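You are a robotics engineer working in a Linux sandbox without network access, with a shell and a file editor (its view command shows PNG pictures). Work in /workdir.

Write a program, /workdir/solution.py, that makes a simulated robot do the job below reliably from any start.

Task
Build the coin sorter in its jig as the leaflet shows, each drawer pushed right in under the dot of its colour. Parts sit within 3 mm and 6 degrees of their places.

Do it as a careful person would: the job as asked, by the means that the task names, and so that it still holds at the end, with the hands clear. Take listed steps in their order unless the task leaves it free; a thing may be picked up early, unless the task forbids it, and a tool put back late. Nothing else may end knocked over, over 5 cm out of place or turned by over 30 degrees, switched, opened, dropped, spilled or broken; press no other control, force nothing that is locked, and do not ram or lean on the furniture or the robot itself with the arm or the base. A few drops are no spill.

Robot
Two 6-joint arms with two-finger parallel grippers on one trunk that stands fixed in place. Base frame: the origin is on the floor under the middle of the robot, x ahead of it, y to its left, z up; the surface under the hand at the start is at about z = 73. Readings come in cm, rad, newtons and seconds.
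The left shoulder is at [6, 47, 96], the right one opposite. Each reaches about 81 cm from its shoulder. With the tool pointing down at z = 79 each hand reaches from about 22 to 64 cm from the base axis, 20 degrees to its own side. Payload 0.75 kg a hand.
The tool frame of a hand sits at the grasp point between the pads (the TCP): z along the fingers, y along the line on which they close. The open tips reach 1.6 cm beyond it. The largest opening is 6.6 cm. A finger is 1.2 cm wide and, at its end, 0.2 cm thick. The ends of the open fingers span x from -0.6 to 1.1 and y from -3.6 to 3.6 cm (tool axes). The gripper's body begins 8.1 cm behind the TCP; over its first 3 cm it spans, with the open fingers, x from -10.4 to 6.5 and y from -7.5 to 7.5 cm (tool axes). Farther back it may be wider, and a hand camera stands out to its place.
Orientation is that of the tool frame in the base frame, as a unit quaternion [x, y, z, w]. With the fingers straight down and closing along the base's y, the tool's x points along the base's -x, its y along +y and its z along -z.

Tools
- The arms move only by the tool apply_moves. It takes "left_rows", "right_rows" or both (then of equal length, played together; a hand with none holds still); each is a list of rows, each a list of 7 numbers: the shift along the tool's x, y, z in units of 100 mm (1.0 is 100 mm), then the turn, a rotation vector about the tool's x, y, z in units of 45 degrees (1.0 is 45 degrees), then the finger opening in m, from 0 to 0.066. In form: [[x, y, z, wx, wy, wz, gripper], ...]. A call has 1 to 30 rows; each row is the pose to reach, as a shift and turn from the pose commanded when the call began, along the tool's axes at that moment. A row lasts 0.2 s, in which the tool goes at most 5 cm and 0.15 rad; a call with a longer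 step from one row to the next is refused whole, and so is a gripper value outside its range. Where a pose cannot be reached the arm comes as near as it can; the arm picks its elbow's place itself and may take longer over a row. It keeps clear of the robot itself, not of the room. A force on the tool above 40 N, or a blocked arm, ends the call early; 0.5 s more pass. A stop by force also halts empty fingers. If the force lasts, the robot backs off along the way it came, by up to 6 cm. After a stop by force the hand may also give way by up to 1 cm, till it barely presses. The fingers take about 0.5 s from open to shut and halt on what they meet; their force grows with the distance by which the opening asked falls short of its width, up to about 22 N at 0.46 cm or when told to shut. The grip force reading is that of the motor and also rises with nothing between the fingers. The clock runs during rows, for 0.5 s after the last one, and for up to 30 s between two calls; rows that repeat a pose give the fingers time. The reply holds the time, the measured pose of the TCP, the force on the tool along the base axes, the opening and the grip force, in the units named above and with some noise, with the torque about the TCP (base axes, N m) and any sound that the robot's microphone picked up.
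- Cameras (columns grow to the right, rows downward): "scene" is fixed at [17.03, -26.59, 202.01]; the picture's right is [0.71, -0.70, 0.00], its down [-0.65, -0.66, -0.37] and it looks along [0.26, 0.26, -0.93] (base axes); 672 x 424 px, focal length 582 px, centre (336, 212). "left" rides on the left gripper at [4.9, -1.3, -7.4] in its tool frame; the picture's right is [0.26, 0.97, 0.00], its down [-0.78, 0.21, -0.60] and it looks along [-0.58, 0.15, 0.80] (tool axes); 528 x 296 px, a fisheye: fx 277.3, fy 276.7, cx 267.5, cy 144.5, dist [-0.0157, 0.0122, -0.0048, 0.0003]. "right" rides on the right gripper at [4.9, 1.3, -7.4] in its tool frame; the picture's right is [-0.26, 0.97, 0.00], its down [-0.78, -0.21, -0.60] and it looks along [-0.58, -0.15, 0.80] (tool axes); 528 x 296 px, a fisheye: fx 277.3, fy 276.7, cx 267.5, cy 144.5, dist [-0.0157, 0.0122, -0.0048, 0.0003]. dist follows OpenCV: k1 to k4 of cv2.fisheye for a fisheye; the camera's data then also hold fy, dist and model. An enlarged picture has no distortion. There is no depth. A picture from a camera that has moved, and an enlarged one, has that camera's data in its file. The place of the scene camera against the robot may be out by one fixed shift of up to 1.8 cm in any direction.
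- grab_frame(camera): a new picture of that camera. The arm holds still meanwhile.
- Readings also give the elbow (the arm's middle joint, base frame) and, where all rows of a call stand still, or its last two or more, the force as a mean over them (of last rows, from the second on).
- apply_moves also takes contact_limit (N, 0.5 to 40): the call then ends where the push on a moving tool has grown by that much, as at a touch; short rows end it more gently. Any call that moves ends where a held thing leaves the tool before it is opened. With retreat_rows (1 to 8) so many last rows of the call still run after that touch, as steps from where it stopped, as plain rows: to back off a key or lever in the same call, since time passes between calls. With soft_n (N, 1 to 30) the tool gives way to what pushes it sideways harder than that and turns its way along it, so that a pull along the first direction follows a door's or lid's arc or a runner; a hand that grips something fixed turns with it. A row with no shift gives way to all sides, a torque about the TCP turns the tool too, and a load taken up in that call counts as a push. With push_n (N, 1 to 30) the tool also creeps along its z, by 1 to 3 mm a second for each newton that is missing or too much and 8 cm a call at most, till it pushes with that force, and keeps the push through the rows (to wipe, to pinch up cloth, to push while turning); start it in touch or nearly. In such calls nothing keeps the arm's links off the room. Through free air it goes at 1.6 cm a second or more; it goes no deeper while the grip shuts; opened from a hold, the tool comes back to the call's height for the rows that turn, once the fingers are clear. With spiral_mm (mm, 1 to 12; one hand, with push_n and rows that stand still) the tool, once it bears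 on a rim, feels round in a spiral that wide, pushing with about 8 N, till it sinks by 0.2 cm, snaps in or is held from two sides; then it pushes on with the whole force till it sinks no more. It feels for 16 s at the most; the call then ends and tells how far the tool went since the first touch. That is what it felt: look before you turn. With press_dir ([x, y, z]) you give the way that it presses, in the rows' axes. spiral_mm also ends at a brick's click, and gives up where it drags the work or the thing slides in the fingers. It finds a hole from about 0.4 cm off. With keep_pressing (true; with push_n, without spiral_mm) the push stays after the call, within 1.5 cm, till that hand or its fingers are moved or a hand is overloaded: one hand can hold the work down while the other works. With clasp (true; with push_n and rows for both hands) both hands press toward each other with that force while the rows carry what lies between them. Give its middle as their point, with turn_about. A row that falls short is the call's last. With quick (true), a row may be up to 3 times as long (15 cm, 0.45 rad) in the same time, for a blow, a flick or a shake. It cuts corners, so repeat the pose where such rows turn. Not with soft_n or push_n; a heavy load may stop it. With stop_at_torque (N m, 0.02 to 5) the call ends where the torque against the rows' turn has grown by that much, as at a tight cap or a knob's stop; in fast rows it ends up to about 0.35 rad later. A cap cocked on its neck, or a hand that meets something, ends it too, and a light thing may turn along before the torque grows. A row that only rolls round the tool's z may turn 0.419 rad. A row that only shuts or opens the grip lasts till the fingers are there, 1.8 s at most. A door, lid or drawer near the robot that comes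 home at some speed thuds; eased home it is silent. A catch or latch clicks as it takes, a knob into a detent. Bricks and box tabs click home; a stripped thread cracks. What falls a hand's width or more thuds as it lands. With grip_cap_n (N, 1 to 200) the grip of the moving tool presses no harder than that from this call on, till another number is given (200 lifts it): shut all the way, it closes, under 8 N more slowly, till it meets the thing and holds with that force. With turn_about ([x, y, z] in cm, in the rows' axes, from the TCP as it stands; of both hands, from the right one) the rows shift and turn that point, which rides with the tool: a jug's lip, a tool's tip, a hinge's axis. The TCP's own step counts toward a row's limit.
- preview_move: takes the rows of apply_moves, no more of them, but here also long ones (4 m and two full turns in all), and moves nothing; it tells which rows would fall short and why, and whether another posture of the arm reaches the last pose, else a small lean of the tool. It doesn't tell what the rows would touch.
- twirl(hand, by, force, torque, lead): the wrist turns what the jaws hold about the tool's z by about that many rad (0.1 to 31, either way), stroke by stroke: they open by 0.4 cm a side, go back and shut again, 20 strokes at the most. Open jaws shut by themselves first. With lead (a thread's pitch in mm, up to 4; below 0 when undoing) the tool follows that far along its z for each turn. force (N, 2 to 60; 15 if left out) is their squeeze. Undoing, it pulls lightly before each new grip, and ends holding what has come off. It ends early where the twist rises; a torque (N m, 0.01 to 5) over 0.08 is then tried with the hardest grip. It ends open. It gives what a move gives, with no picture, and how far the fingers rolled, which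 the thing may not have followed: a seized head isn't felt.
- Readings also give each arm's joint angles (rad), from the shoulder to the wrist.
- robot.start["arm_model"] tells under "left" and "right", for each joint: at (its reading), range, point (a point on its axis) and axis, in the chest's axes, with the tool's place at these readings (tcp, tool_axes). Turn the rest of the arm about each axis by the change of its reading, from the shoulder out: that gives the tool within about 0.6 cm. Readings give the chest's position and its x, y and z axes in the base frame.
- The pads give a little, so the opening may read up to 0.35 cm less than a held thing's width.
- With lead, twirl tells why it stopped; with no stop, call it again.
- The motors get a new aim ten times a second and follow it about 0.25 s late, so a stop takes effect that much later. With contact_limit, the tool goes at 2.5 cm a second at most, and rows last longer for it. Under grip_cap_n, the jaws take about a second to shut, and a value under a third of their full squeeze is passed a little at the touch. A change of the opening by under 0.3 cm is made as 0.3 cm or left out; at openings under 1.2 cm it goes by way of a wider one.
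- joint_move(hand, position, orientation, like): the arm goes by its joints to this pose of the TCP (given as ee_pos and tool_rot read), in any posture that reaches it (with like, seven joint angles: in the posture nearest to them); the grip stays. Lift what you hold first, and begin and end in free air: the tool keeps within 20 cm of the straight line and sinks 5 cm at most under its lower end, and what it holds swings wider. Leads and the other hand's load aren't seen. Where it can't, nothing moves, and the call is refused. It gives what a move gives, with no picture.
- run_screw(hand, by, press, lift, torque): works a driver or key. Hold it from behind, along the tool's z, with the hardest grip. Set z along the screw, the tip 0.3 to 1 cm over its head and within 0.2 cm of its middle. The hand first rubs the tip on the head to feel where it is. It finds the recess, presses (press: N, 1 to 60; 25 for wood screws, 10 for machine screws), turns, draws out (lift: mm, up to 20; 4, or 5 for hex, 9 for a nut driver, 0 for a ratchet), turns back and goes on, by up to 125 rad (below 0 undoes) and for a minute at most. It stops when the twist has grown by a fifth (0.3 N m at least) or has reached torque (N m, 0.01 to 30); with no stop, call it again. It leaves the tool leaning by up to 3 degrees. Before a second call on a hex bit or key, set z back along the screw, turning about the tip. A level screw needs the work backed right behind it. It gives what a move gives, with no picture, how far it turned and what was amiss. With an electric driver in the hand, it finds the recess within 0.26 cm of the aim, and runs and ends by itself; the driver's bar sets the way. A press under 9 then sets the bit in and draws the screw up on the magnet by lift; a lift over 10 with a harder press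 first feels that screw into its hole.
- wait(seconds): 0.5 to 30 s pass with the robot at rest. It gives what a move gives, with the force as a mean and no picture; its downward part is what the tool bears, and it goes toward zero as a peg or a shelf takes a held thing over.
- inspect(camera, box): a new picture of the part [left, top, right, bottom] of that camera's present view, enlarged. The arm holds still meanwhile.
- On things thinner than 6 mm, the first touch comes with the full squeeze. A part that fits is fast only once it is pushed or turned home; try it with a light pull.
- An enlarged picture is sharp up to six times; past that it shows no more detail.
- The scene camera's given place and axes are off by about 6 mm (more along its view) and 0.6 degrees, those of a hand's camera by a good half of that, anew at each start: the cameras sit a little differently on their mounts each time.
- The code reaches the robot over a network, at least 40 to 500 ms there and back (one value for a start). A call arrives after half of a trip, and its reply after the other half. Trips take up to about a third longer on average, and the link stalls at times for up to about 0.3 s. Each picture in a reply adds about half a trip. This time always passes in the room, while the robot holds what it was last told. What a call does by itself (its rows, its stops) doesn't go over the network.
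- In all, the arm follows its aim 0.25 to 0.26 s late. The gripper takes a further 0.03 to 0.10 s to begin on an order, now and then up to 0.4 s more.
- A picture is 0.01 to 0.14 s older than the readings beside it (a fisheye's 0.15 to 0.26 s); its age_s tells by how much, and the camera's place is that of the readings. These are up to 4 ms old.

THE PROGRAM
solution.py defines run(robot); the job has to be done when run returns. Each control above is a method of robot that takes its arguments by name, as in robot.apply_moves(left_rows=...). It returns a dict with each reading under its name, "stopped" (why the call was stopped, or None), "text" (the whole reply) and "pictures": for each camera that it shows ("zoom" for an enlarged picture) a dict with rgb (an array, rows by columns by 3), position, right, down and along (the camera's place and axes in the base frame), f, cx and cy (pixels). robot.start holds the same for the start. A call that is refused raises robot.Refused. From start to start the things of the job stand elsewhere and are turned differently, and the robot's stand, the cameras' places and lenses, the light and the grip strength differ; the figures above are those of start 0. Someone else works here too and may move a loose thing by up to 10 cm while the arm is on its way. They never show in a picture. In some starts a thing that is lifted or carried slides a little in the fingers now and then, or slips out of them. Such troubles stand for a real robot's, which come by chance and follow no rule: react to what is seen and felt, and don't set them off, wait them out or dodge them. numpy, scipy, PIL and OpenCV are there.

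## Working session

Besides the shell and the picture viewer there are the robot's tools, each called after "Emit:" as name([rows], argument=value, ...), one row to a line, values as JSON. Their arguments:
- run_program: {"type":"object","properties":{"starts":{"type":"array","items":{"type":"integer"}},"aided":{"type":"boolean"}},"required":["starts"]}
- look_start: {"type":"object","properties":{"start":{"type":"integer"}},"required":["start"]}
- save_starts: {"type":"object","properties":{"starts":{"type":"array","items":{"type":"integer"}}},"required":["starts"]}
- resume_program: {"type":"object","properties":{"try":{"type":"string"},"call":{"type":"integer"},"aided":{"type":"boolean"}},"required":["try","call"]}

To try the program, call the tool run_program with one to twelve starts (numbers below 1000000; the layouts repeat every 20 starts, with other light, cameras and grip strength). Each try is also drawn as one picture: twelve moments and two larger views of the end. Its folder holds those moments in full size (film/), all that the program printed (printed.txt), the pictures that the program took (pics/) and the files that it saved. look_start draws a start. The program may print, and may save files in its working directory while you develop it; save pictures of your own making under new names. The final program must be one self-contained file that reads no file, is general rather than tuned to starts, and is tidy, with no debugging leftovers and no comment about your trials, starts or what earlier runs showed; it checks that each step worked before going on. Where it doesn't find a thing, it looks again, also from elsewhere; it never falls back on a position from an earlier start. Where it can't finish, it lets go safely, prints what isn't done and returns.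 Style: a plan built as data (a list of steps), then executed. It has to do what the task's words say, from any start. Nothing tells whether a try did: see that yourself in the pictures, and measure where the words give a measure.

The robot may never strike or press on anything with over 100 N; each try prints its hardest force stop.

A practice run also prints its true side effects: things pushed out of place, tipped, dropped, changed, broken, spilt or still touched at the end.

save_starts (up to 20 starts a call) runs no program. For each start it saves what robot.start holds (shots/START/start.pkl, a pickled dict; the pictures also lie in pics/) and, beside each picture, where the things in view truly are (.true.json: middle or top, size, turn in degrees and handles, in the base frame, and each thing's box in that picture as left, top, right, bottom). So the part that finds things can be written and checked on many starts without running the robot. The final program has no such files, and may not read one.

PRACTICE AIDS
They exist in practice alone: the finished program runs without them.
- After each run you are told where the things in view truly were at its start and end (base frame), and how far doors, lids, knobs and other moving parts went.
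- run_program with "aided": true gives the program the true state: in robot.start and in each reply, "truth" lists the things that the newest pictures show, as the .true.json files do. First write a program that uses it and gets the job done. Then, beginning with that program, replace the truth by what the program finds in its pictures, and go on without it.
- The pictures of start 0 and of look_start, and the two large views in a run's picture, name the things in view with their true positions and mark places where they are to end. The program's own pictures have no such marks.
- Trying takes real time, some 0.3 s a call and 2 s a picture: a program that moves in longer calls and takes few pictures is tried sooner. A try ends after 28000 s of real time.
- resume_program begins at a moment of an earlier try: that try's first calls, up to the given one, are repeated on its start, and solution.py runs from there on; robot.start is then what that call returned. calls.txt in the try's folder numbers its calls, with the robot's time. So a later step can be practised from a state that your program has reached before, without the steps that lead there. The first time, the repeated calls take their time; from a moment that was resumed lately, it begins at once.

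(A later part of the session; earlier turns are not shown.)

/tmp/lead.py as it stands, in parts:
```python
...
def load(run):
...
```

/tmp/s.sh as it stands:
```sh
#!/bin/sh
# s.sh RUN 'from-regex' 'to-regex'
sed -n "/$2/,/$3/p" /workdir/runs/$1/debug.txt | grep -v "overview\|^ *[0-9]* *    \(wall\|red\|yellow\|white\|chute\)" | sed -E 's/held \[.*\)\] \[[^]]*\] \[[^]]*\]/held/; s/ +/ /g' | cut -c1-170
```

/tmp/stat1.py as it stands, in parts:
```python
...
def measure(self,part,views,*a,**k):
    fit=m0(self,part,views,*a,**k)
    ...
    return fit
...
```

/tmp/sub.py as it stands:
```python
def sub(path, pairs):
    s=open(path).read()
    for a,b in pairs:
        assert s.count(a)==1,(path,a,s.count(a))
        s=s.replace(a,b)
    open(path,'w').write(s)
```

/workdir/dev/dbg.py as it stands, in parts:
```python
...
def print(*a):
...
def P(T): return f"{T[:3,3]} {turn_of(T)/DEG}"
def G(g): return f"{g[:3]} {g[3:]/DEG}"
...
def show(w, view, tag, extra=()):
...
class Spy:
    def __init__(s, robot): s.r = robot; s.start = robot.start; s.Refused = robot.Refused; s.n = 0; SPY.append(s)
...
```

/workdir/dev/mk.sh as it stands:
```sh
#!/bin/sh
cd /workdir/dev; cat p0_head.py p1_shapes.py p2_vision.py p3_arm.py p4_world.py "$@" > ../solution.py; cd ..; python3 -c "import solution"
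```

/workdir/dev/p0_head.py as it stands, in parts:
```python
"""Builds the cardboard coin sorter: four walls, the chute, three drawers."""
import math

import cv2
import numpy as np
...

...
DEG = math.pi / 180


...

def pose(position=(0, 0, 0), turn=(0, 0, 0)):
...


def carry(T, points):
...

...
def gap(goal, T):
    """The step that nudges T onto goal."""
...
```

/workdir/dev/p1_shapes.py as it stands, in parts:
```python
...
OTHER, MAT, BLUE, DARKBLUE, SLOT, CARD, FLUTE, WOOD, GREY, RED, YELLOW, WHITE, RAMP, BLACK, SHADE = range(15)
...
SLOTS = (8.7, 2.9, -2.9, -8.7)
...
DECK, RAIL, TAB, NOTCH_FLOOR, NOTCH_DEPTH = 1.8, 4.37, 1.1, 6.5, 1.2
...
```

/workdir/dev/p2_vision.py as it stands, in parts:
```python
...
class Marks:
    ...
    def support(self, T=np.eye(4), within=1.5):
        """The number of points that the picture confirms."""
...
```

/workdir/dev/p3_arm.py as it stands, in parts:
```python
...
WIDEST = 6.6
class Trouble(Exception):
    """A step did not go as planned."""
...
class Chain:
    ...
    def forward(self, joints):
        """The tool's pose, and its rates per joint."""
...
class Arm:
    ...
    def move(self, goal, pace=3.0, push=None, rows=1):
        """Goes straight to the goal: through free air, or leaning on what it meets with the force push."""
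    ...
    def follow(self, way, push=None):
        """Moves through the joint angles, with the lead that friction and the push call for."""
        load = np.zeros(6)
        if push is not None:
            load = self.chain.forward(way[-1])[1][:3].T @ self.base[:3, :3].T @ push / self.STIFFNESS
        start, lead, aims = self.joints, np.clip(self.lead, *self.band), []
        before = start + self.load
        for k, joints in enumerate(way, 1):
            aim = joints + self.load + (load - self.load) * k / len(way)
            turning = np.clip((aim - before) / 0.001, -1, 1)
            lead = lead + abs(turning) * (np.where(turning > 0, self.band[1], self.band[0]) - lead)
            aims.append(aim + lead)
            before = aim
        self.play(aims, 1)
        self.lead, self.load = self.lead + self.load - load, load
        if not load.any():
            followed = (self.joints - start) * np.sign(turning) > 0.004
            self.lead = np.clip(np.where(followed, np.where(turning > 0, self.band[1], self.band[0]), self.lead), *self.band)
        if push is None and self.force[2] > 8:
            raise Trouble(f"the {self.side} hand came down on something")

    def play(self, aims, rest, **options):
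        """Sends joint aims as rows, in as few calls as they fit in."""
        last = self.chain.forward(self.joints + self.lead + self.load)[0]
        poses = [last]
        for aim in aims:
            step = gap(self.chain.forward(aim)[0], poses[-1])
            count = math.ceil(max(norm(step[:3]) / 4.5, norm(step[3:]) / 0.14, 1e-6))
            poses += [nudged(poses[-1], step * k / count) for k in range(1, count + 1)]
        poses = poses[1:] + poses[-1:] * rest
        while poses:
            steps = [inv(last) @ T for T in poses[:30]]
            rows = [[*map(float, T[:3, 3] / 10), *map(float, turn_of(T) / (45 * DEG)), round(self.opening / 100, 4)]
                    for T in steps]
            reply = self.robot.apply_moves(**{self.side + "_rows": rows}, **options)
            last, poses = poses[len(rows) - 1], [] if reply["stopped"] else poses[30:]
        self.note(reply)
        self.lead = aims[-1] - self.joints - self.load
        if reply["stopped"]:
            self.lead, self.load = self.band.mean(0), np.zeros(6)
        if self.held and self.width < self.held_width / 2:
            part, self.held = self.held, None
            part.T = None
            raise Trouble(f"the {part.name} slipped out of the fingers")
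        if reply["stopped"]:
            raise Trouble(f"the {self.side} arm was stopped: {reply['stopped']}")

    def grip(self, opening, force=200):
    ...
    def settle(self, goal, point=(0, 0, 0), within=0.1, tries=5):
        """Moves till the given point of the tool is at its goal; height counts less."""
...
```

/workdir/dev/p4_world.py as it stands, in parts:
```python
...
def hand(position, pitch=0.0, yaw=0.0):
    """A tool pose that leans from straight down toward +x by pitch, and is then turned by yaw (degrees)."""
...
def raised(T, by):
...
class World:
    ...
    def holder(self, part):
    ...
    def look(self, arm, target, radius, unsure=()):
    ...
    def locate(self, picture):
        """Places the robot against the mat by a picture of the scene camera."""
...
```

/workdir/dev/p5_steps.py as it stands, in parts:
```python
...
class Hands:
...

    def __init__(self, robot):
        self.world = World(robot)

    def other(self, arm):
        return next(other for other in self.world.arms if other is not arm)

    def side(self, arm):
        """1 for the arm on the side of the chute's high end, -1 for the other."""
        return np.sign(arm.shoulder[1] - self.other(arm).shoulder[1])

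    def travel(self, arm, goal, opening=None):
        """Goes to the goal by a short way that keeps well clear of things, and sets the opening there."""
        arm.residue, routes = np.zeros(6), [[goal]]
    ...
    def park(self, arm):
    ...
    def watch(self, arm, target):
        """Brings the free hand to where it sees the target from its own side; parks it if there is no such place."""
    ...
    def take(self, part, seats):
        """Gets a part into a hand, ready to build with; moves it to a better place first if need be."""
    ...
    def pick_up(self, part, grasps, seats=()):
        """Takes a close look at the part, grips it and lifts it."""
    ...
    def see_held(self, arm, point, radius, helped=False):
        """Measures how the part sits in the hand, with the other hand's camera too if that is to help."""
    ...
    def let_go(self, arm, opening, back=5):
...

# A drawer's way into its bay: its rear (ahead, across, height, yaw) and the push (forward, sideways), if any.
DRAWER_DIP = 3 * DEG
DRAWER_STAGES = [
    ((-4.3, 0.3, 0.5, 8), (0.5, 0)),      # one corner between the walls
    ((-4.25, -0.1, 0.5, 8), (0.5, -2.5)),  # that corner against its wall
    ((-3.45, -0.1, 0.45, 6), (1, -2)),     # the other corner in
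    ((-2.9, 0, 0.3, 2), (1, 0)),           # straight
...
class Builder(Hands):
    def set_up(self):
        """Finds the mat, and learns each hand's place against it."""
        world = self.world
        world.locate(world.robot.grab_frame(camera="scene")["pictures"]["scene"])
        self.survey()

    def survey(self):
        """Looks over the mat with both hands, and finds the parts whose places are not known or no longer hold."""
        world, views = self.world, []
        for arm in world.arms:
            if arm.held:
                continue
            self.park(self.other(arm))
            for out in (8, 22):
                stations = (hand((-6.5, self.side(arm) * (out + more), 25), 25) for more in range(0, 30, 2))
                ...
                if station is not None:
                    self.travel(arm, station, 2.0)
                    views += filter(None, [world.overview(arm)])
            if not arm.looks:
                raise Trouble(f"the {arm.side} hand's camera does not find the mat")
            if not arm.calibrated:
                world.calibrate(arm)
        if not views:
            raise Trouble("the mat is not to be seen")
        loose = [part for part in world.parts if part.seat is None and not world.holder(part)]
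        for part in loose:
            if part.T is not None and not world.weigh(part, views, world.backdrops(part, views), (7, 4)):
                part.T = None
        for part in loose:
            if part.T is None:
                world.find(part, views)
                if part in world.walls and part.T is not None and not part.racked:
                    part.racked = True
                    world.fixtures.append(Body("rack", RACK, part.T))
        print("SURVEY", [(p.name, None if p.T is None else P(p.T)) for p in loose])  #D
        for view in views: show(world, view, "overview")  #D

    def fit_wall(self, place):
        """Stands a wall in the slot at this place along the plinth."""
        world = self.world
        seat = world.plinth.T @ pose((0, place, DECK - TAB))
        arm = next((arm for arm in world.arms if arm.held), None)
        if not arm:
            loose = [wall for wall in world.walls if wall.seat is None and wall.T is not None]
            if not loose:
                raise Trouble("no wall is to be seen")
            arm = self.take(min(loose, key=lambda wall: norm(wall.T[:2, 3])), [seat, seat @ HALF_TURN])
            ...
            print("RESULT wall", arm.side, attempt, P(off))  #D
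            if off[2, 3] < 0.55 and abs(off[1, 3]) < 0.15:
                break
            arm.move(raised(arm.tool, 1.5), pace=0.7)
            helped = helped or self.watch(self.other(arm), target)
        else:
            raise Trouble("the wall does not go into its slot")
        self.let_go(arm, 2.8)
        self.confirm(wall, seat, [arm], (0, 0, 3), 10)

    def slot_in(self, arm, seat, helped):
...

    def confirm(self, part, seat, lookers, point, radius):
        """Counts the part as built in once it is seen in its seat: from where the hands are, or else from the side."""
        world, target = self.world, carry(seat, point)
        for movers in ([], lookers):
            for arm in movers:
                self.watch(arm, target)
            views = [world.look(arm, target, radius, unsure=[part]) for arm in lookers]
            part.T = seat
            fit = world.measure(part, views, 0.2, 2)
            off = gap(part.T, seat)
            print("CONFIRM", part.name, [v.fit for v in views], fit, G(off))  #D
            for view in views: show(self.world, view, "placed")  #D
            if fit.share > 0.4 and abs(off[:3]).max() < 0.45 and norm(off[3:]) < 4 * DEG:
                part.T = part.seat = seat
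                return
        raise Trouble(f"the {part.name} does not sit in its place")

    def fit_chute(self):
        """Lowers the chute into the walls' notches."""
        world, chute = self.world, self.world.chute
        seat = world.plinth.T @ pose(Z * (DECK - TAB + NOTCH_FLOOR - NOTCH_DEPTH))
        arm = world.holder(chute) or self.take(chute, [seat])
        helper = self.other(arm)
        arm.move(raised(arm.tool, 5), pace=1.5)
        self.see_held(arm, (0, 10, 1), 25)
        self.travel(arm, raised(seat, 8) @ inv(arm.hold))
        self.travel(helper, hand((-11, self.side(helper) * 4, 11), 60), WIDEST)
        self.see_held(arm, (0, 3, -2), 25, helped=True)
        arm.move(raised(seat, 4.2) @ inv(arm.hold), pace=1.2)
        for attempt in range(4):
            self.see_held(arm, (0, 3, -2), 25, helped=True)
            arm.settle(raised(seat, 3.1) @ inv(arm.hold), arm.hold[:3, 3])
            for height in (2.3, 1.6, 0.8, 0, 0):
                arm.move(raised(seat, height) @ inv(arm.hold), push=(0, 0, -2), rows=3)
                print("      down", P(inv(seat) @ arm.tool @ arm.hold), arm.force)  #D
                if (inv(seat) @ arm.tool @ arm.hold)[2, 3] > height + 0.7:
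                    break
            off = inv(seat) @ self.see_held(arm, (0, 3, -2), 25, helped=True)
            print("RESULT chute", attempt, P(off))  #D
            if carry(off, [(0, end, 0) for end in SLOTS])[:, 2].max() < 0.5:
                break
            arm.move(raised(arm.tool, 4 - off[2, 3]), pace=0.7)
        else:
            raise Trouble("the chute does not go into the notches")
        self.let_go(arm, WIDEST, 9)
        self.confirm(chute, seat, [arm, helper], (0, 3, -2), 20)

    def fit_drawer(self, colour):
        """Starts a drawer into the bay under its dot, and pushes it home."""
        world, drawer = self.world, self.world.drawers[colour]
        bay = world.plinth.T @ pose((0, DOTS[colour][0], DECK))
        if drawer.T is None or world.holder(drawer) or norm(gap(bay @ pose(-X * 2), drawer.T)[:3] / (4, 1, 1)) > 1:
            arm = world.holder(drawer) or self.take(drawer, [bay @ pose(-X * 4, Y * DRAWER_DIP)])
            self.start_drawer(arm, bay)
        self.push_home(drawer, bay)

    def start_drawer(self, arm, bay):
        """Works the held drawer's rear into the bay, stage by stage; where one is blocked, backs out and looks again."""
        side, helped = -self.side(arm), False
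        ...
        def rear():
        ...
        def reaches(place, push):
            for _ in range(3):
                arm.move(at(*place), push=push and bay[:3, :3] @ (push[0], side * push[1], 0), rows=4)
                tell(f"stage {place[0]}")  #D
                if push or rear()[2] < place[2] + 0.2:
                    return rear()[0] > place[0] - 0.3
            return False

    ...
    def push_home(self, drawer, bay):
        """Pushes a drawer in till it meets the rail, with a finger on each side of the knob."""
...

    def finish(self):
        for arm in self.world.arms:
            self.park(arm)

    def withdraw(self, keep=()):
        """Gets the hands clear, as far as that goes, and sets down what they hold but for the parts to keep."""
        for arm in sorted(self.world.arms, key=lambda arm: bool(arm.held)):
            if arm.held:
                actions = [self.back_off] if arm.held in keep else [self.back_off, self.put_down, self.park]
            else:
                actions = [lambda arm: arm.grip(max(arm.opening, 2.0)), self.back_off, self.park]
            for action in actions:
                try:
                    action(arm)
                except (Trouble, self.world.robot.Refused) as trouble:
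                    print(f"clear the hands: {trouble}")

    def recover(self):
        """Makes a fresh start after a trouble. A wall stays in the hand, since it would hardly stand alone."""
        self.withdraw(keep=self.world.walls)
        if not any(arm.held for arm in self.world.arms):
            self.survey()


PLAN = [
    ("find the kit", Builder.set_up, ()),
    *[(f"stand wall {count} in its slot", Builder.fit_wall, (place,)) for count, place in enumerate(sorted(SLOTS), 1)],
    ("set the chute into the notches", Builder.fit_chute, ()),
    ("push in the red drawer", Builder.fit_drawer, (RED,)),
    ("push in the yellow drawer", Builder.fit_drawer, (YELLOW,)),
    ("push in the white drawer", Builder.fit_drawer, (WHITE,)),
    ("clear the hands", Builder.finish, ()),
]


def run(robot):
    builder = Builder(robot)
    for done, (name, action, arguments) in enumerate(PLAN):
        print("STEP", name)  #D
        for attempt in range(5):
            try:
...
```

```bash
cd /workdir/dev; python3 --version; python3 - <<'E'
import sys; sys.path.insert(0,'/tmp')
from sub import sub
sub('p0_head.py',[('import math\n','import math\nfrom collections import Counter, namedtuple\n')])
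sub('p3_arm.py',[
('''        if push is None and self.force[2] > 8:
''','''        if push is None and self.support() > 10:
'''),
('''    def play(self, aims, rest, **options):
''','''    def support(self):
        """The upward force on the hand, as the shoulder feels it."""
        rates = self.chain.forward(self.joints)[1][:3, 1]
        return rates @ self.force / rates[2]

    def play(self, aims, rest, **options):
'''),
])
s=open('p5_steps.py').read()
a=s.index('    def confirm(self, part, seat, lookers'); b=s.index('    def fit_drawer(self, colour)')
s=s[:a]+'''    def fit_chute(self):
        """Sets the chute into the walls' notches."""
        world, chute = self.world, self.world.chute
        seat = world.plinth.T @ pose(Z * (DECK - TAB + NOTCH_FLOOR - NOTCH_DEPTH))
        arm = world.holder(chute) or self.take(chute, [seat])
        helper, middle = self.other(arm), (0, 3, -2)
        arm.move(raised(arm.tool, 5), pace=1.5)
        self.see_held(arm, (0, 10, 1), 25)
        self.travel(arm, raised(seat, 8) @ inv(arm.hold))
        self.travel(helper, hand((-11, self.side(helper) * 4, 11), 60), WIDEST)
        self.see_held(arm, middle, 25, helped=True)
        arm.move(raised(seat, 4.2) @ inv(arm.hold), pace=1.2)
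        self.see_held(arm, middle, 25, helped=True)
        for attempt in range(2):
            self.lower(arm, seat)
            highest = carry(inv(seat) @ self.see_held(arm, middle, 25, helped=True), NOTCHES)[:, 2].max()
            print("RESULT chute", attempt, P(inv(seat) @ chute.T))  #D
            if highest < 0.5:
                break
            print("!! chute held up", highest)  #D
            arm.move(raised(seat, max(highest + 0.3, 1.8)) @ inv(arm.hold), pace=0.3)
        else:
            raise Trouble("the chute does not go into the notches")
        self.let_go(arm, WIDEST, 9)
        if not self.seen_in(chute, seat, [arm, helper], middle, 20):
            raise Trouble("the chute does not sit in the notches")
        return chute

    def lower(self, arm, seat):
        """Lets the chute down by stages and centres it at each; stops where it is held up."""
        def notches():
            return carry(inv(seat) @ arm.tool @ arm.hold, NOTCHES) - NOTCHES

        for height, force in CHUTE_STAGES:
            for _ in range(4):
                arm.move(raised(seat, min(height, notches()[:, 2].mean())) @ inv(arm.hold), push=-force * Z, rows=3)
                print("      down", height, P(inv(seat) @ arm.tool @ arm.hold), arm.force)  #D
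                if abs(notches()[:, :2]).max() < 0.14 and notches()[:, 2].mean() < height + 0.3:
                    break
            if notches()[:, 2].mean() > height + 0.5:
                return

'''+s[b:]
a=s.index('    def finish(self):')
s=s[:a]+'''    def finish(self):
        for arm in self.world.arms:
            self.park(arm)

    def withdraw(self, keep=()):
        """Gets the hands clear, as far as that goes, and sets down what they hold but for the parts to keep."""
        for arm in sorted(self.world.arms, key=lambda arm: bool(arm.held)):
            if arm.held:
                actions = [self.back_off] if arm.held in keep else [self.back_off, self.put_down, self.park]
            else:
                actions = [lambda arm: arm.grip(max(arm.opening, 2.0)), self.back_off, self.park]
            for action in actions:
                try:
                    action(arm)
                except (Trouble, self.world.robot.Refused) as trouble:
                    print(f"clear the hands: {trouble}")


Step = namedtuple("Step", "name action arguments", defaults=[()])
FIND_PARTS = Step("find the parts", Builder.survey)
PLAN = [
    FIND_PARTS,
    *[Step(f"stand wall {count} in its slot", Builder.fit_wall, (place,)) for count, place in enumerate(sorted(SLOTS), 1)],
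    Step("check the walls", Builder.survey),
    Step("set the chute into the notches", Builder.fit_chute),
    Step("push in the red drawer", Builder.fit_drawer, (RED,)),
    Step("push in the yellow drawer", Builder.fit_drawer, (YELLOW,)),
    Step("push in the white drawer", Builder.fit_drawer, (WHITE,)),
    Step("check the sorter", Builder.survey),
    Step("clear the hands", Builder.finish),
]
TRIES = 5


def run(robot):
    """Does the first open step till none is left. After a trouble the hands withdraw and look for the parts anew."""
    builder, troubles = Builder(robot), Counter()
    while steps := [step for step in PLAN if step not in builder.done]:
        step = steps[0]
        print("STEP", step.name)  #D
        try:
            builder.done[step] = step.action(builder, *step.arguments)
        except (Trouble, robot.Refused) as trouble:
            print(f"{step.name}: {trouble}")
            troubles[step] += 1
            if troubles[step] == TRIES:
                builder.withdraw()
                print("Not done: " + "; ".join(step.name for step in steps))
                return
            builder.withdraw(keep=builder.world.walls)  # a wall would hardly stand by itself
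            builder.done.pop(FIND_PARTS, None)
    print("The coin sorter is built.")
'''
open('p5_steps.py','w').write(s)
sub('p5_steps.py',[
('''    ((-4.3, 0.3, 0.5, 8), (0.5, 0)),      # one corner between the walls
    ((-4.25, -0.1, 0.5, 8), (0.5, -2.5)),  # that corner against its wall
''','''    ((-4.2, 0.3, 0.5, 8), (0.5, 0)),       # one corner between the walls
    ((-4.15, -0.1, 0.5, 8), (0.5, -2.5)),  # that corner against its wall
'''),
('''# A drawer's way into its bay''','''# The chute's way down: its height over its seat, and the push there.
CHUTE_STAGES = [(3.4, 0), (2.9, 0), (2.2, 0), (1.5, 0), (0.9, 0), (0.3, 1), (0, 2)]
NOTCHES = np.outer(SLOTS, Y)

# A drawer's way into its bay'''),
('''    def set_up(self):
        """Finds the mat, and learns each hand's place against it."""
        world = self.world
        world.locate(world.robot.grab_frame(camera="scene")["pictures"]["scene"])
        self.survey()

    def survey(self):
        """Looks over the mat with both hands, and finds the parts whose places are not known or no longer hold."""
        world, views = self.world, []
        for arm in world.arms:
            if arm.held:
                continue
            self.park(self.other(arm))
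''','''    def __init__(self, robot):
        super().__init__(robot)
        self.done = {}  # the steps that are done, each with the part that it built in

    def overviews(self):
        """Wide views of the mat from both hands; the first ones also tell each hand its place against the mat."""
        world, views = self.world, []
        if not any(arm.looks for arm in world.arms):
            world.locate(world.robot.grab_frame(camera="scene")["pictures"]["scene"])
        for arm in world.arms:
            self.park(self.other(arm))
'''),
('''            raise Trouble("the mat is not to be seen")
        loose = [part for part in world.parts if part.seat is None and not world.holder(part)]
''','''            raise Trouble("the mat is not to be seen")
        return views

    def survey(self):
        """Opens again the step of any part that has left its seat, and finds the loose parts. It takes both hands."""
        world = self.world
        if any(arm.held for arm in world.arms):
            return
        views = self.overviews()
        for step, part in list(self.done.items()):
            if part and not (self.sits(part, part.seat, views) or self.seen_in(part, part.seat, world.arms)):
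                print(f"{step.name}: the {part.name} has left its place")
                part.seat, part.rests = None, [np.eye(4), pose(Z * DECK)]
                del self.done[step]
        loose = [part for part in world.parts if part.seat is None]
'''),
('''    def fit_wall(self, place):
''','''    def sits(self, part, seat, views):
        """Counts the part as built in if the views show it in the seat."""
        part.T = seat
        fit = self.world.measure(part, views, 0.2, 2)
        off = gap(part.T, seat)
        print("SITS", part.name, len(views), fit, G(off))  #D
        if fit.share < 0.45 or abs(off[:3]).max() > 0.4 or norm(off[3:]) > 4 * DEG:
            return False
        part.T = part.seat = seat
        return True

    def seen_in(self, part, seat, lookers, point=(0, 0, 2), radius=14):
        """Looks whether the part is in the seat: from where the hands are, or else from the side."""
        target = carry(seat, point)
        for movers in ([], lookers):
            for arm in movers:
                self.watch(arm, target)
            views = [self.world.look(arm, target, radius, unsure=[part]) for arm in lookers]
            for view in views: print("  look", view.fit); show(self.world, view, "placed")  #D
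            if self.sits(part, seat, views):
                return True
        return False

    def fit_wall(self, place):
'''),
('''        self.confirm(wall, seat, [arm], (0, 0, 3), 10)
''','''        if not self.seen_in(wall, seat, [arm], (0, 0, 3), 10):
            raise Trouble("the wall does not sit in its slot")
        return wall
'''),
('''        self.push_home(drawer, bay)

''','''        self.push_home(drawer, bay)
        return drawer

'''),
])
E
./mk.sh p5_steps.py dbg.py; grep -n "def survey" -A28 p5_steps.py
```

```text
Python 3.13.15
240:    def survey(self):
241-        """Opens again the step of any part that has left its seat, and finds the loose parts. It takes both hands."""
242-        world = self.world
243-        if any(arm.held for arm in world.arms):
244-            return
245-        views = self.overviews()
246-        for step, part in list(self.done.items()):
247-            if part and not (self.sits(part, part.seat, views) or self.seen_in(part, part.seat, world.arms)):
248-                print(f"{step.name}: the {part.name} has left its place")
249-                part.seat, part.rests = None, [np.eye(4), pose(Z * DECK)]
250-                del self.done[step]
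251-        loose = [part for part in world.parts if part.seat is None]
252-        for part in loose:
253-            if part.T is not None and not world.weigh(part, views, world.backdrops(part, views), (7, 4)):
254-                part.T = None
255-        for part in loose:
256-            if part.T is None:
257-                world.find(part, views)
258-                if part in world.walls and part.T is not None and not part.racked:
259-                    part.racked = True
260-                    world.fixtures.append(Body("rack", RACK, part.T))
261-        print("SURVEY", [(p.name, None if p.T is None else P(p.T)) for p in loose])  #D
262-        for view in views: show(world, view, "overview")  #D
263-
264-    def sits(self, part, seat, views):
265-        """Counts the part as built in if the views show it in the seat."""
266-        part.T = seat
267-        fit = self.world.measure(part, views, 0.2, 2)
268-        off = gap(part.T, seat)
```

Emit:
run_program(starts=[49,115,44,41])

```text
start 49: the program ran to its end; ended at 767 s after 315 calls; force stops 0; side effects: none; picture: runs/029_start49/film.png
truly, at the start (base frame, cm): sorter wall middle [52.0, 16.0, 78.9], turned -90.0 degrees; sorter wall middle [52.0, 20.2, 78.9], turned -90.0 degrees; sorter wall middle [52.0, 24.4, 78.9], turned -90.0 degrees; sorter wall middle [52.0, 28.6, 78.9], turned -90.0 degrees; coin chute middle [65.0, 18.5, 79.8], turned -90.0 degrees; white coin drawer middle [45.9, -26.5, 76.8], turned -90.0 degrees; yellow coin drawer middle [58.9, -22.0, 76.8], turned -90.0 degrees; red coin drawer middle [45.9, -17.5, 76.8], turned -90.0 degrees; sorter plinth middle [53.0, 0.0, 76.5], turned -90.0 degrees; sorter board middle [54.0, 0.0, 74.7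], turned -90.0 degrees
truly, at the end (base frame, cm): sorter wall middle [53.1, -8.7, 79.6], turned 90.0 degrees; sorter wall middle [53.1, -2.9, 79.6], turned -90.0 degrees; sorter wall middle [53.1, 2.9, 79.6], turned -90.0 degrees; sorter wall middle [53.1, 8.7, 79.6], turned -91.0 degrees; coin chute middle [53.1, 0.0, 85.8], turned -90.0 degrees; white coin drawer middle [52.7, 5.8, 78.6], turned -90.0 degrees; yellow coin drawer middle [52.7, -0.1, 78.6], turned -89.0 degrees; red coin drawer middle [52.7, -5.9, 78.6], turned -90.0 degrees
160 !! apply_moves None | left hand out of reach, approached as far as the arm can: row 1 (row 1: joint 2 at its end (1 is at the shoulder); short by 0.6 cm and 0.0 rad) 
162 !! apply_moves None | left hand out of reach, approached as far as the arm can: row 1 (row 1: joint 2 at its end (1 is at the shoulder); short by 0.3 cm and 0.0 rad) 
315 The coin sorter is built.

start 115: the program ran to its end; ended at 909 s after 375 calls; force stops 0; side effects: none; picture: runs/029_start115/film.png
truly, at the start (base frame, cm): sorter wall middle [52.0, 6.0, 78.9], turned -90.0 degrees; sorter wall middle [52.0, 10.2, 78.9], turned -90.0 degrees; sorter wall middle [52.0, 14.4, 78.9], turned -90.0 degrees; sorter wall middle [52.0, 18.6, 78.9], turned -90.0 degrees; coin chute middle [65.0, 8.5, 79.8], turned -90.0 degrees; white coin drawer middle [45.9, -36.5, 76.8], turned -90.0 degrees; yellow coin drawer middle [58.9, -32.0, 76.8], turned -90.0 degrees; red coin drawer middle [45.9, -27.5, 76.8], turned -90.0 degrees; sorter plinth middle [53.0, -10.0, 76.5], turned -90.0 degrees; sorter board middle [54.0, -10.0, 74.7], turned -90.0 degrees
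truly, at the end (base frame, cm): sorter wall middle [53.1, -18.7, 79.6], turned 90.0 degrees; sorter wall middle [53.1, -12.9, 79.6], turned 90.0 degrees; sorter wall middle [53.1, -7.2, 79.6], turned 90.0 degrees; sorter wall middle [53.1, -1.3, 79.6], turned -91.0 degrees; coin chute middle [53.1, -10.0, 85.8], turned -90.0 degrees; white coin drawer middle [52.7, -4.3, 78.6], turned -90.0 degrees; yellow coin drawer middle [52.7, -10.1, 78.6], turned -89.0 degrees; red coin drawer middle [52.7, -15.9, 78.6], turned -90.0 degrees
229 push in the red drawer: the red drawer is no longer where it was
328 !! drawer blocked 0 [-3.75 -0.2   0.21]
375 The coin sorter is built.

start 44: the program ran to its end; ended at 742 s after 327 calls; force stops 0; side effects: none; picture: runs/029_start44/film.png
truly, at the start (base frame, cm): sorter wall middle [52.0, 16.0, 78.9], turned -90.0 degrees; sorter wall middle [52.0, 20.2, 78.9], turned -90.0 degrees; sorter wall middle [52.0, 24.4, 78.9], turned -90.0 degrees; sorter wall middle [52.0, 28.6, 78.9], turned -90.0 degrees; coin chute middle [65.0, 18.5, 79.8], turned -90.0 degrees; white coin drawer middle [45.8, -26.5, 76.8], turned -90.0 degrees; yellow coin drawer middle [58.8, -22.0, 76.8], turned -90.0 degrees; red coin drawer middle [45.8, -17.5, 76.8], turned -90.0 degrees; sorter plinth middle [53.0, 0.0, 76.5], turned -90.0 degrees; sorter board middle [54.0, 0.0, 74.7], turned -90.0 degrees
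truly, at the end (base frame, cm): sorter wall middle [53.1, -8.7, 79.6], turned 90.0 degrees; sorter wall middle [53.1, -2.9, 79.6], turned -90.0 degrees; sorter wall middle [53.1, 2.9, 79.6], turned -89.0 degrees; sorter wall middle [53.1, 8.7, 79.6], turned -90.0 degrees; coin chute middle [53.1, 0.0, 85.8], turned -90.0 degrees; white coin drawer middle [52.7, 5.8, 78.6], turned -90.0 degrees; yellow coin drawer middle [52.7, 0.0, 78.6], turned -89.0 degrees; red coin drawer middle [52.7, -5.7, 78.6], turned -90.0 degrees
188 push in the red drawer: the red drawer is no longer where it was
327 The coin sorter is built.

start 41: the program ran to its end; ended at 699 s after 319 calls; force stops 0; side effects: none; picture: runs/029_start41/film.png
truly, at the start (base frame, cm): sorter wall middle [52.0, 16.0, 78.9], turned -90.0 degrees; sorter wall middle [52.0, 20.2, 78.9], turned -90.0 degrees; sorter wall middle [52.0, 24.4, 78.9], turned -90.0 degrees; sorter wall middle [52.0, 28.6, 78.9], turned -90.0 degrees; coin chute middle [65.0, 18.5, 79.8], turned -90.0 degrees; white coin drawer middle [45.8, -26.5, 76.8], turned -90.0 degrees; yellow coin drawer middle [58.8, -22.0, 76.8], turned -90.0 degrees; red coin drawer middle [45.8, -17.5, 76.8], turned -90.0 degrees; sorter plinth middle [53.0, 0.0, 76.5], turned -90.0 degrees; sorter board middle [54.0, 0.0, 74.7], turned -90.0 degrees
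truly, at the end (base frame, cm): sorter wall middle [53.1, -8.7, 79.6], turned 90.0 degrees; sorter wall middle [53.1, -2.9, 79.6], turned -90.0 degrees; sorter wall middle [53.1, 2.9, 79.6], turned -90.0 degrees; sorter wall middle [53.1, 8.7, 79.6], turned -90.0 degrees; coin chute middle [53.1, 0.0, 85.8], turned -90.0 degrees; white coin drawer middle [52.7, 5.8, 78.6], turned -90.0 degrees; yellow coin drawer middle [52.7, 0.0, 78.6], turned -90.0 degrees; red coin drawer middle [52.7, -5.8, 78.6], turned -90.0 degrees
319 The coin sorter is built.
```

```bash
cd /workdir/runs; for r in 029_*; do echo "== $r"; sed -n '/STEP set the chute/,/RESULT chute 0/p' $r/debug.txt | grep ' down \|RESULT' | sed -E 's/ +/ /g; s/^[0-9]+ //; s/^down ([0-9.]+) \[([^]]*)\] \[([^]]*)\].*/\1:(\2)/; s/RESULT chute 0/=>/' | tr '\n' ' '; echo; grep "SITS .* 4 \|STEP check\|left its" $r/debug.txt | sed -E 's/ +/ /g; s/ \[.*//; s/^[0-9]+ //; s/SITS //; s/ 4 / /' | tr '\n' '|'; echo; done; /tmp/s.sh 029_start49 "STEP set the chute" " grip"; /tmp/s.sh 029_start115 "STEP push in the white" "blocked"; grep -h "push in the red drawer:" -A25 029_start115/debug.txt | grep SURVEY | cut -c1-200
```

```text
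== 029_start115
3.4:(0.1 0.04 3.32) 2.9:(-0.05 -0.1 3.09) 2.2:(-0.09 -0.09 2.28) 2.2:(-0.04 -0.03 2.02) 1.5:( 0.01 -0.03 1.65) 0.9:(0.03 0.03 0.94) 0.3:(-0.04 0.07 -0.02) 0:(-0.04 -0.12 0.01) => [-0.18 -0.04 0.06] [-0.22 0.33 -0.51] 
STEP check the walls|wall 101 points, 81%|wall 156 points, 89%|wall 176 points, 93%|wall 166 points, 89%|wall 60 points, 86%|wall 73 points, 87%|wall 66 points, 93%|wall 76 points, 92%|chute 644 points, 86%|STEP check the sorter|wall 52 points, 80%|wall 55 points, 82%|wall 44 points, 90%|wall 68 points, 94%|chute 689 points, 85%|red drawer 197 points, 71%|yellow drawer 182 points, 75%|white drawer 199 points, 67%|
== 029_start41
3.4:(-0.07 0.09 3.25) 2.9:(-0.01 -0.01 3.16) 2.2:(-0.1 -0.01 1.93) 1.5:(0.06 0.01 1.67) 0.9:( 0.12 -0.06 1.14) 0.9:(-0.1 0.1 0.55) 0.3:(-0.12 0.07 0.15) 0.3:(-0.07 -0.03 0.15) 0:(-0.06 -0.07 0.02) => [-0.2 -0.03 0.07] [-0.39 0.2 -1. ] 
STEP check the walls|wall 161 points, 84%|wall 159 points, 87%|wall 155 points, 82%|wall 162 points, 83%|STEP check the sorter|wall 75 points, 83%|wall 55 points, 83%|wall 38 points, 83%|wall 63 points, 88%|chute 745 points, 87%|red drawer 229 points, 72%|yellow drawer 179 points, 77%|white drawer 234 points, 75%|
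== 029_start44
3.4:(-0. -0.13 3.44) 2.9:(-0.02 0.08 2.85) 2.2:(-0.07 0. 2.21) 1.5:(0.03 0.06 1.38) 0.9:( 0.01 -0.07 0.99) 0.3:(-0.12 -0.03 0.12) 0.3:(-0.02 0.04 0.05) 0:( 0. -0.05 0.05) => [-0.08 -0.04 0.1 ] [-0.58 0.44 0.29] 
STEP check the walls|wall 162 points, 87%|wall 157 points, 85%|wall 155 points, 86%|wall 141 points, 82%|wall 105 points, 89%|wall 65 points, 79%|wall 61 points, 90%|wall 70 points, 76%|chute 672 points, 88%|STEP check the sorter|wall 87 points, 86%|wall 57 points, 80%|wall 39 points, 81%|wall 58 points, 85%|chute 700 points, 86%|red drawer 255 points, 71%|yellow drawer 170 points, 78%|white drawer 201 points, 64%|
== 029_start49
3.4:(0.04 0.02 3.57) 2.9:(-0.03 -0.02 2.99) 2.2:( 0.04 -0.05 2.29) 1.5:(-0.09 0.01 1.41) 0.9:(0.04 0.05 0.85) 0.3:(-0.08 0.09 0.1 ) 0:(-0.05 0. 0.02) => [-0.14 -0.03 0.03] [-0.21 0.42 -0.31] 
STEP check the walls|wall 159 points, 89%|wall 153 points, 85%|wall 154 points, 86%|wall 149 points, 82%|STEP check the sorter|wall 81 points, 81%|wall 55 points, 86%|wall 40 points, 80%|wall 63 points, 90%|chute 750 points, 90%|red drawer 262 points, 77%|yellow drawer 188 points, 76%|white drawer 193 points, 64%|
151 STEP set the chute into the notches
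155 take chute left 0 449 points, 80% 199 points, 87% [-0.16 -0.05 -0.09] [ 0.32 -0.15 -0.1 ] [v35]
160 !! apply_moves None | left hand out of reach, approached as far as the arm can: row 1 (row 1: joint 2 at its end (1 is at the shoulder); short by 0.6 cm and 0.0 rad) 
162 !! apply_moves None | left hand out of reach, approached as far as the arm can: row 1 (row 1: joint 2 at its end (1 is at the shoulder); short by 0.3 cm and 0.0 rad) 
163 grip 3.83 [-0.01 -0.11 -0.02] [-0.32 0.02 0.13]
312 STEP push in the white drawer
315 take white drawer right 0 279 points, 92% 185 points, 86% [ 0.02 -0. 0.06] [-0.03 0.11 0.06] [v68]
318 grip 4.96 [-0.15 -0.01 0.08] [ 0.23 0.01 -0.02]
322 held 220 points, 90% slid [ 0.07 -0.04 0.1 ] [-0.32 0.07 0.2 ] at [-12.14 4.88 3.3 ] [-1.28 2.72 8.03] [v69]
322 inmost 9.279896794268858 [1.07]
325 hover [-5.27 0.28 0.55] [-0.2 2.93 8.08] [ 3.5 5.9 -3.5]
326 stage -4.2 [-4.23 0.09 0.35] [-0.37 3.41 7.77] [-4.2 -7.2 3.1]
327 stage -4.15 [-4.32 -0.33 0.12] [-0.6 3.3 7.65] [ 2.9 8.3 -4.2]
328 stage -3.45 [-3.75 -0.2 0.21] [-0.21 3.35 5.87] [-5.8 -5.6 2. ]
328 !! drawer blocked 0 [-3.75 -0.2 0.21]
243 SURVEY [('red drawer', '[ -3.67 -17.02   0.  ] [-0.08  0.24 -0.04]'), ('yellow drawer', '[  5.45 -21.99   0.03] [-0.32 -0.1   0.19]'), ('white drawer', '[ -7.5  -26.54   0.04] [-0.22 -0.37 -0.2 ]'
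```

```bash
cd /workdir/dev; python3 - <<'E'
import sys; sys.path.insert(0,'/tmp')
from sub import sub
sub('p5_steps.py',[('return rear()[0] > place[0] - 0.3','return rear()[0] > place[0] - 0.4')])
E
cat > e9.py <<'E'
def spoil(self):
    world = self.world
    low = int(world.robot.start['left_ee_pos'][0]*100) % 2
    print("!! spoiling", "low" if low else "high")
    wall = (min if low else max)(world.walls, key=lambda w: w.seat[1, 3])
    seat = wall.seat
    arm = self.pick_up(wall, wall.grasps)
    T = pose((0.2, -1.1 if low else -1.6, TAB)) @ seat
    arm.settle(raised(T, 0.8) @ inv(arm.hold), arm.hold[:3, 3])
    arm.move(T @ inv(arm.hold), push=-2*Z, rows=4)
    self.let_go(arm, 2.8)
    wall.T = seat
PLAN.insert(5, Step("spoil", spoil))
E
./mk.sh p5_steps.py dbg.py e9.py; cd ..; python3 - <<'E'
import pickle
for n in range(20): print(n,int(pickle.load(open(f'shots/{n}/start.pkl','rb'))['left_ee_pos'][0]*100)%2,end='; ')
E
```

```text
0 1; 1 0; 2 0; 3 0; 4 1; 5 1; 6 0; 7 1; 8 1; 9 1; 10 0; 11 1; 12 0; 13 0; 14 1; 15 0; 16 1; 17 0; 18 1; 19 0; 
```

Emit:
run_program(starts=[0,1])

```text
start 0: the program ran to its end; ended at 818 s after 361 calls; force stops 0; side effects: none; picture: runs/030_start0/film.png
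truly, at the start (base frame, cm): sorter wall middle [52.0, 16.0, 78.9], turned -90.0 degrees; sorter wall middle [52.0, 20.2, 78.9], turned -90.0 degrees; sorter wall middle [52.0, 24.4, 78.9], turned -90.0 degrees; sorter wall middle [52.0, 28.6, 78.9], turned -90.0 degrees; coin chute middle [65.0, 18.5, 79.8], turned -90.0 degrees; white coin drawer middle [45.9, -26.5, 76.8], turned -90.0 degrees; yellow coin drawer middle [58.9, -22.0, 76.8], turned -90.0 degrees; red coin drawer middle [45.9, -17.5, 76.8], turned -90.0 degrees; sorter plinth middle [53.0, 0.0, 76.5], turned -90.0 degrees; sorter board middle [54.0, 0.0, 74.7], turned -90.0 degrees
truly, at the end (base frame, cm): sorter wall middle [53.1, -8.7, 79.6], turned 90.0 degrees; sorter wall middle [53.1, -2.9, 79.6], turned -90.0 degrees; sorter wall middle [53.1, 2.9, 79.6], turned -90.0 degrees; sorter wall middle [53.1, 8.7, 79.6], turned -91.0 degrees; coin chute middle [53.1, 0.0, 85.8], turned -90.0 degrees; white coin drawer middle [52.7, 5.8, 78.6], turned -90.0 degrees; yellow coin drawer middle [52.7, 0.0, 78.6], turned -90.0 degrees; red coin drawer middle [52.7, -5.7, 78.6], turned -90.0 degrees
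155 !! spoiling low
190 stand wall 1 in its slot: the wall has left its place
361 The coin sorter is built.

start 1: the program ran to its end; ended at 795 s after 374 calls; force stops 0; side effects: none; picture: runs/030_start1/film.png
truly, at the start (base frame, cm): sorter wall middle [52.0, 16.0, 78.9], turned -90.0 degrees; sorter wall middle [52.0, 20.2, 78.9], turned -90.0 degrees; sorter wall middle [52.0, 24.4, 78.9], turned -90.0 degrees; sorter wall middle [52.0, 28.6, 78.9], turned -90.0 degrees; coin chute middle [65.0, 18.5, 79.8], turned -90.0 degrees; white coin drawer middle [45.8, -26.5, 76.8], turned -90.0 degrees; yellow coin drawer middle [58.8, -22.0, 76.8], turned -90.0 degrees; red coin drawer middle [45.8, -17.5, 76.8], turned -90.0 degrees; sorter plinth middle [53.0, 0.0, 76.5], turned -90.0 degrees; sorter board middle [54.0, 0.0, 74.7], turned -90.0 degrees
truly, at the end (base frame, cm): sorter wall middle [53.1, -8.7, 79.6], turned 90.0 degrees; sorter wall middle [53.1, -2.9, 79.6], turned -90.0 degrees; sorter wall middle [53.1, 2.9, 79.6], turned -90.0 degrees; sorter wall middle [53.1, 8.7, 79.6], turned -90.0 degrees; coin chute middle [53.1, 0.0, 85.8], turned -90.0 degrees; white coin drawer middle [52.7, 5.7, 78.6], turned -90.0 degrees; yellow coin drawer middle [52.7, 0.0, 78.6], turned -89.0 degrees; red coin drawer middle [52.7, -5.8, 78.6], turned -90.0 degrees
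142 !! spoiling high
174 stand wall 4 in its slot: the wall has left its place
329 !! drawer blocked 0 [-4.04 -0.07  0.23]
374 The coin sorter is built.
```

```bash
cd /workdir/dev; ./mk.sh p5_steps.py dbg.py; grep -c spoil ../solution.py; mkdir -p bak030; cp p*.py dbg.py bak030/; /tmp/s.sh 030_start1 "STEP push in the white" "STEP check the sorter" | head -24; /tmp/s.sh 030_start1 "STEP check the walls" "STEP set the chute" | head -30
```

```text
0
308 STEP push in the white drawer
311 take white drawer right 2 194 points, 66% 158 points, 78% [-0. -0.04 0.02] [-0.09 0.1 -0.03] [v65]
319 grip 4.96 [-0.01 0.06 0.09] [ 0.17 -0.29 0.08]
322 held 185 points, 84% slid [ 0.07 0.05 -0.03] [-0.33 1.97 0.6 ] at [-12.46 5.33 3.04] [-1.24 4.56 8.6 ] [v66]
322 inmost 0.47390133564285897 [1.01]
326 hover [-5.36 0.29 0.6 ] [-0.45 2.77 8. ] [ 3.2 6.7 -3.8]
327 stage -4.2 [-4.34 0.22 0.34] [-0.2 3.14 7.87] [ -4.8 -10.9 3.6]
328 stage -4.15 [-4.33 -0.23 0.24] [-0.26 3.17 7.96] [ 3.9 12.7 -4.2]
329 stage -3.45 [-4.04 -0.07 0.23] [-0.03 3.4 6.15] [ -7.9 -11.8 3.7]
329 !! drawer blocked 0 [-4.04 -0.07 0.23]
333 held 293 points, 67% slid [-0.06 -0.12 0.07] [ 0.59 -2.28 -1.6 ] at [-12.33 5.27 2.18] [0.49 1.25 4.58] [v67] [v68]
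333 inmost 1.1145985905856648 [0.95]
338 hover [-5.43 0.11 0.23] [-0.52 3.35 7.8 ] [ -4. -11.4 3.6]
339 stage -4.2 [-4.1 0.23 0.57] [-0.3 2.9 7.67] [ -5.1 -10.5 4.2]
340 stage -4.15 [-3.93 -0.31 0.23] [-0.36 2.98 7.75] [ 4.7 13.7 -5.9]
341 stage -3.45 [-3.19 -0.27 0.33] [-0.11 2.99 5.83] [ -4.9 -11.8 2.1]
342 stage -2.9 [-2.7 0.01 0.35] [-0.05 2.84 2.04] [ -5.3 -14.1 3.4]
343 stage -2.6 [-2.45 0.05 0.11] [ 0.03 2.91 -0.09] [ -5.8 -16.5 4.1]
344 stage -1.4 [-1.18 -0.09 0.07] [0.26 3.01 0.03] [ -7.7 -14.2 4. ]
345 stage 0 [ 0.12 -0.06 0.1 ] [0.12 2.84 0.1 ] [ -7.8 -15.2 3.4]
346 held 193 points, 85% slid [0.07 0.14 0.03] [-0.32 -1.82 1.43] at [-4.79 5.83 2.12] [-0.1 0.96 1.61] [v69]
353 front 661 points, 75% 110 points, 64% [-3.82 -0.04 -0. ] [-0.01 0. -0.48] [v70]
358 push [-3.7 -0.07 0.78] [-8.2 7.9 4.1]
359 push [-3.69 -0.25 0.87] [-3.7 1.5 -1.7]
155 STEP check the walls
166 SITS wall 4 154 points, 85% [0.01 0.01 0. ] [ 0.24 -0.05 0.16]
166 SITS wall 4 155 points, 87% [-0. 0.04 -0.03] [0.25 0.03 0.14]
166 SITS wall 4 142 points, 79% [ 0. 0.01 -0.01] [-0.08 -0.04 -0.34]
166 SITS wall 4 26 points, 13% [-0.27 -0.6 0.33] [ 5.08 -0.98 -2.95]
168 look 889 points, 84% [v32]
168 look 821 points, 87% [v33]
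168 SITS wall 2 34 points, 34% [-0.37 -0.69 0.43] [ 1.52 -1.42 -1.51]
174 look 708 points, 86% [v34]
174 look 634 points, 87% [v35]
174 SITS wall 2 10 points, 8% [ 0.16 -0.26 0.32] [ 1.35 -1.57 1.64]
174 stand wall 4 in its slot: the wall has left its place
174 SURVEY [('chute', '[11.04 18.53 -0.02] [ 0.31 -0.06 0.26]'), ('red drawer', '[ -7.52 -17.5 0.02] [-0.27 0.39 0.02]'), ('yellow drawer', '[ 5.41 -21.99 0.01] [-0.21 0.
174 STEP stand wall 4 in its slot
178 take wall left 1 806 points, 85% 176 points, 83% [-0.04 0.01 0.06] [-0. -0.07 0. ] [v40]
182 grip 0.38 [-0.08 -0.07 0.02] [ 0.03 -0.23 -0.01]
185 held 40 points, 62% slid [ 0.02 -0.02 0.11] [-0.05 -0.44 -0.05] at [-0.81 8.68 4.35] [ 0.26 -0.27 0.49] [v41]
187 held 50 points, 69% slid [ 0.02 -0.06 0.02] [-0.09 -0.2 -0.27] at [-0.99 8.28 2.98] [-16.55 -0.58 -0.24] [v42]
189 hover [ 0.07 -0.3 1.55] [-16.16 0.19 0.24] [-5.3 7.2 3.6]
190 touch [ 0.1 -0.27 1.12] [-15.69 -0.17 0.1 ] [-1.2 2.3 11.1]
191 swept [0.06 0.11 0.97] [-16.37 -0.26 0.12] [ 4.2 -10.8 -1.7]
192 swept [-0.02 0.21 0.93] [-16.64 -0. 0.63] [ 6.6 -12.9 -0.1]
193 upright [0.04 0.14 0.75] [-8.53 -0.34 0.02] [-0.3 1.7 7.8]
194 down [0.05 0.12 0.06] [ 0.34 -0.18 -0.19] [-2.1 5.7 8.5]
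195 held 50 points, 70% slid [ 0.2 -0.06 0.01] [-0.4 -0.48 -0.19] at [-0.76 8.75 0.78] [ 0.04 -0.71 -0.58] [v43]
195 RESULT wall left 0 [0.24 0.05 0.08] [ 0.04 -0.71 -0.58]
199 look 779 points, 81% [v44]
199 SITS wall 1 65 points, 89% [ 0.3 0.02 -0. ] [-0.06 0.37 -0.18]
199 STEP set the chute into the notches
```

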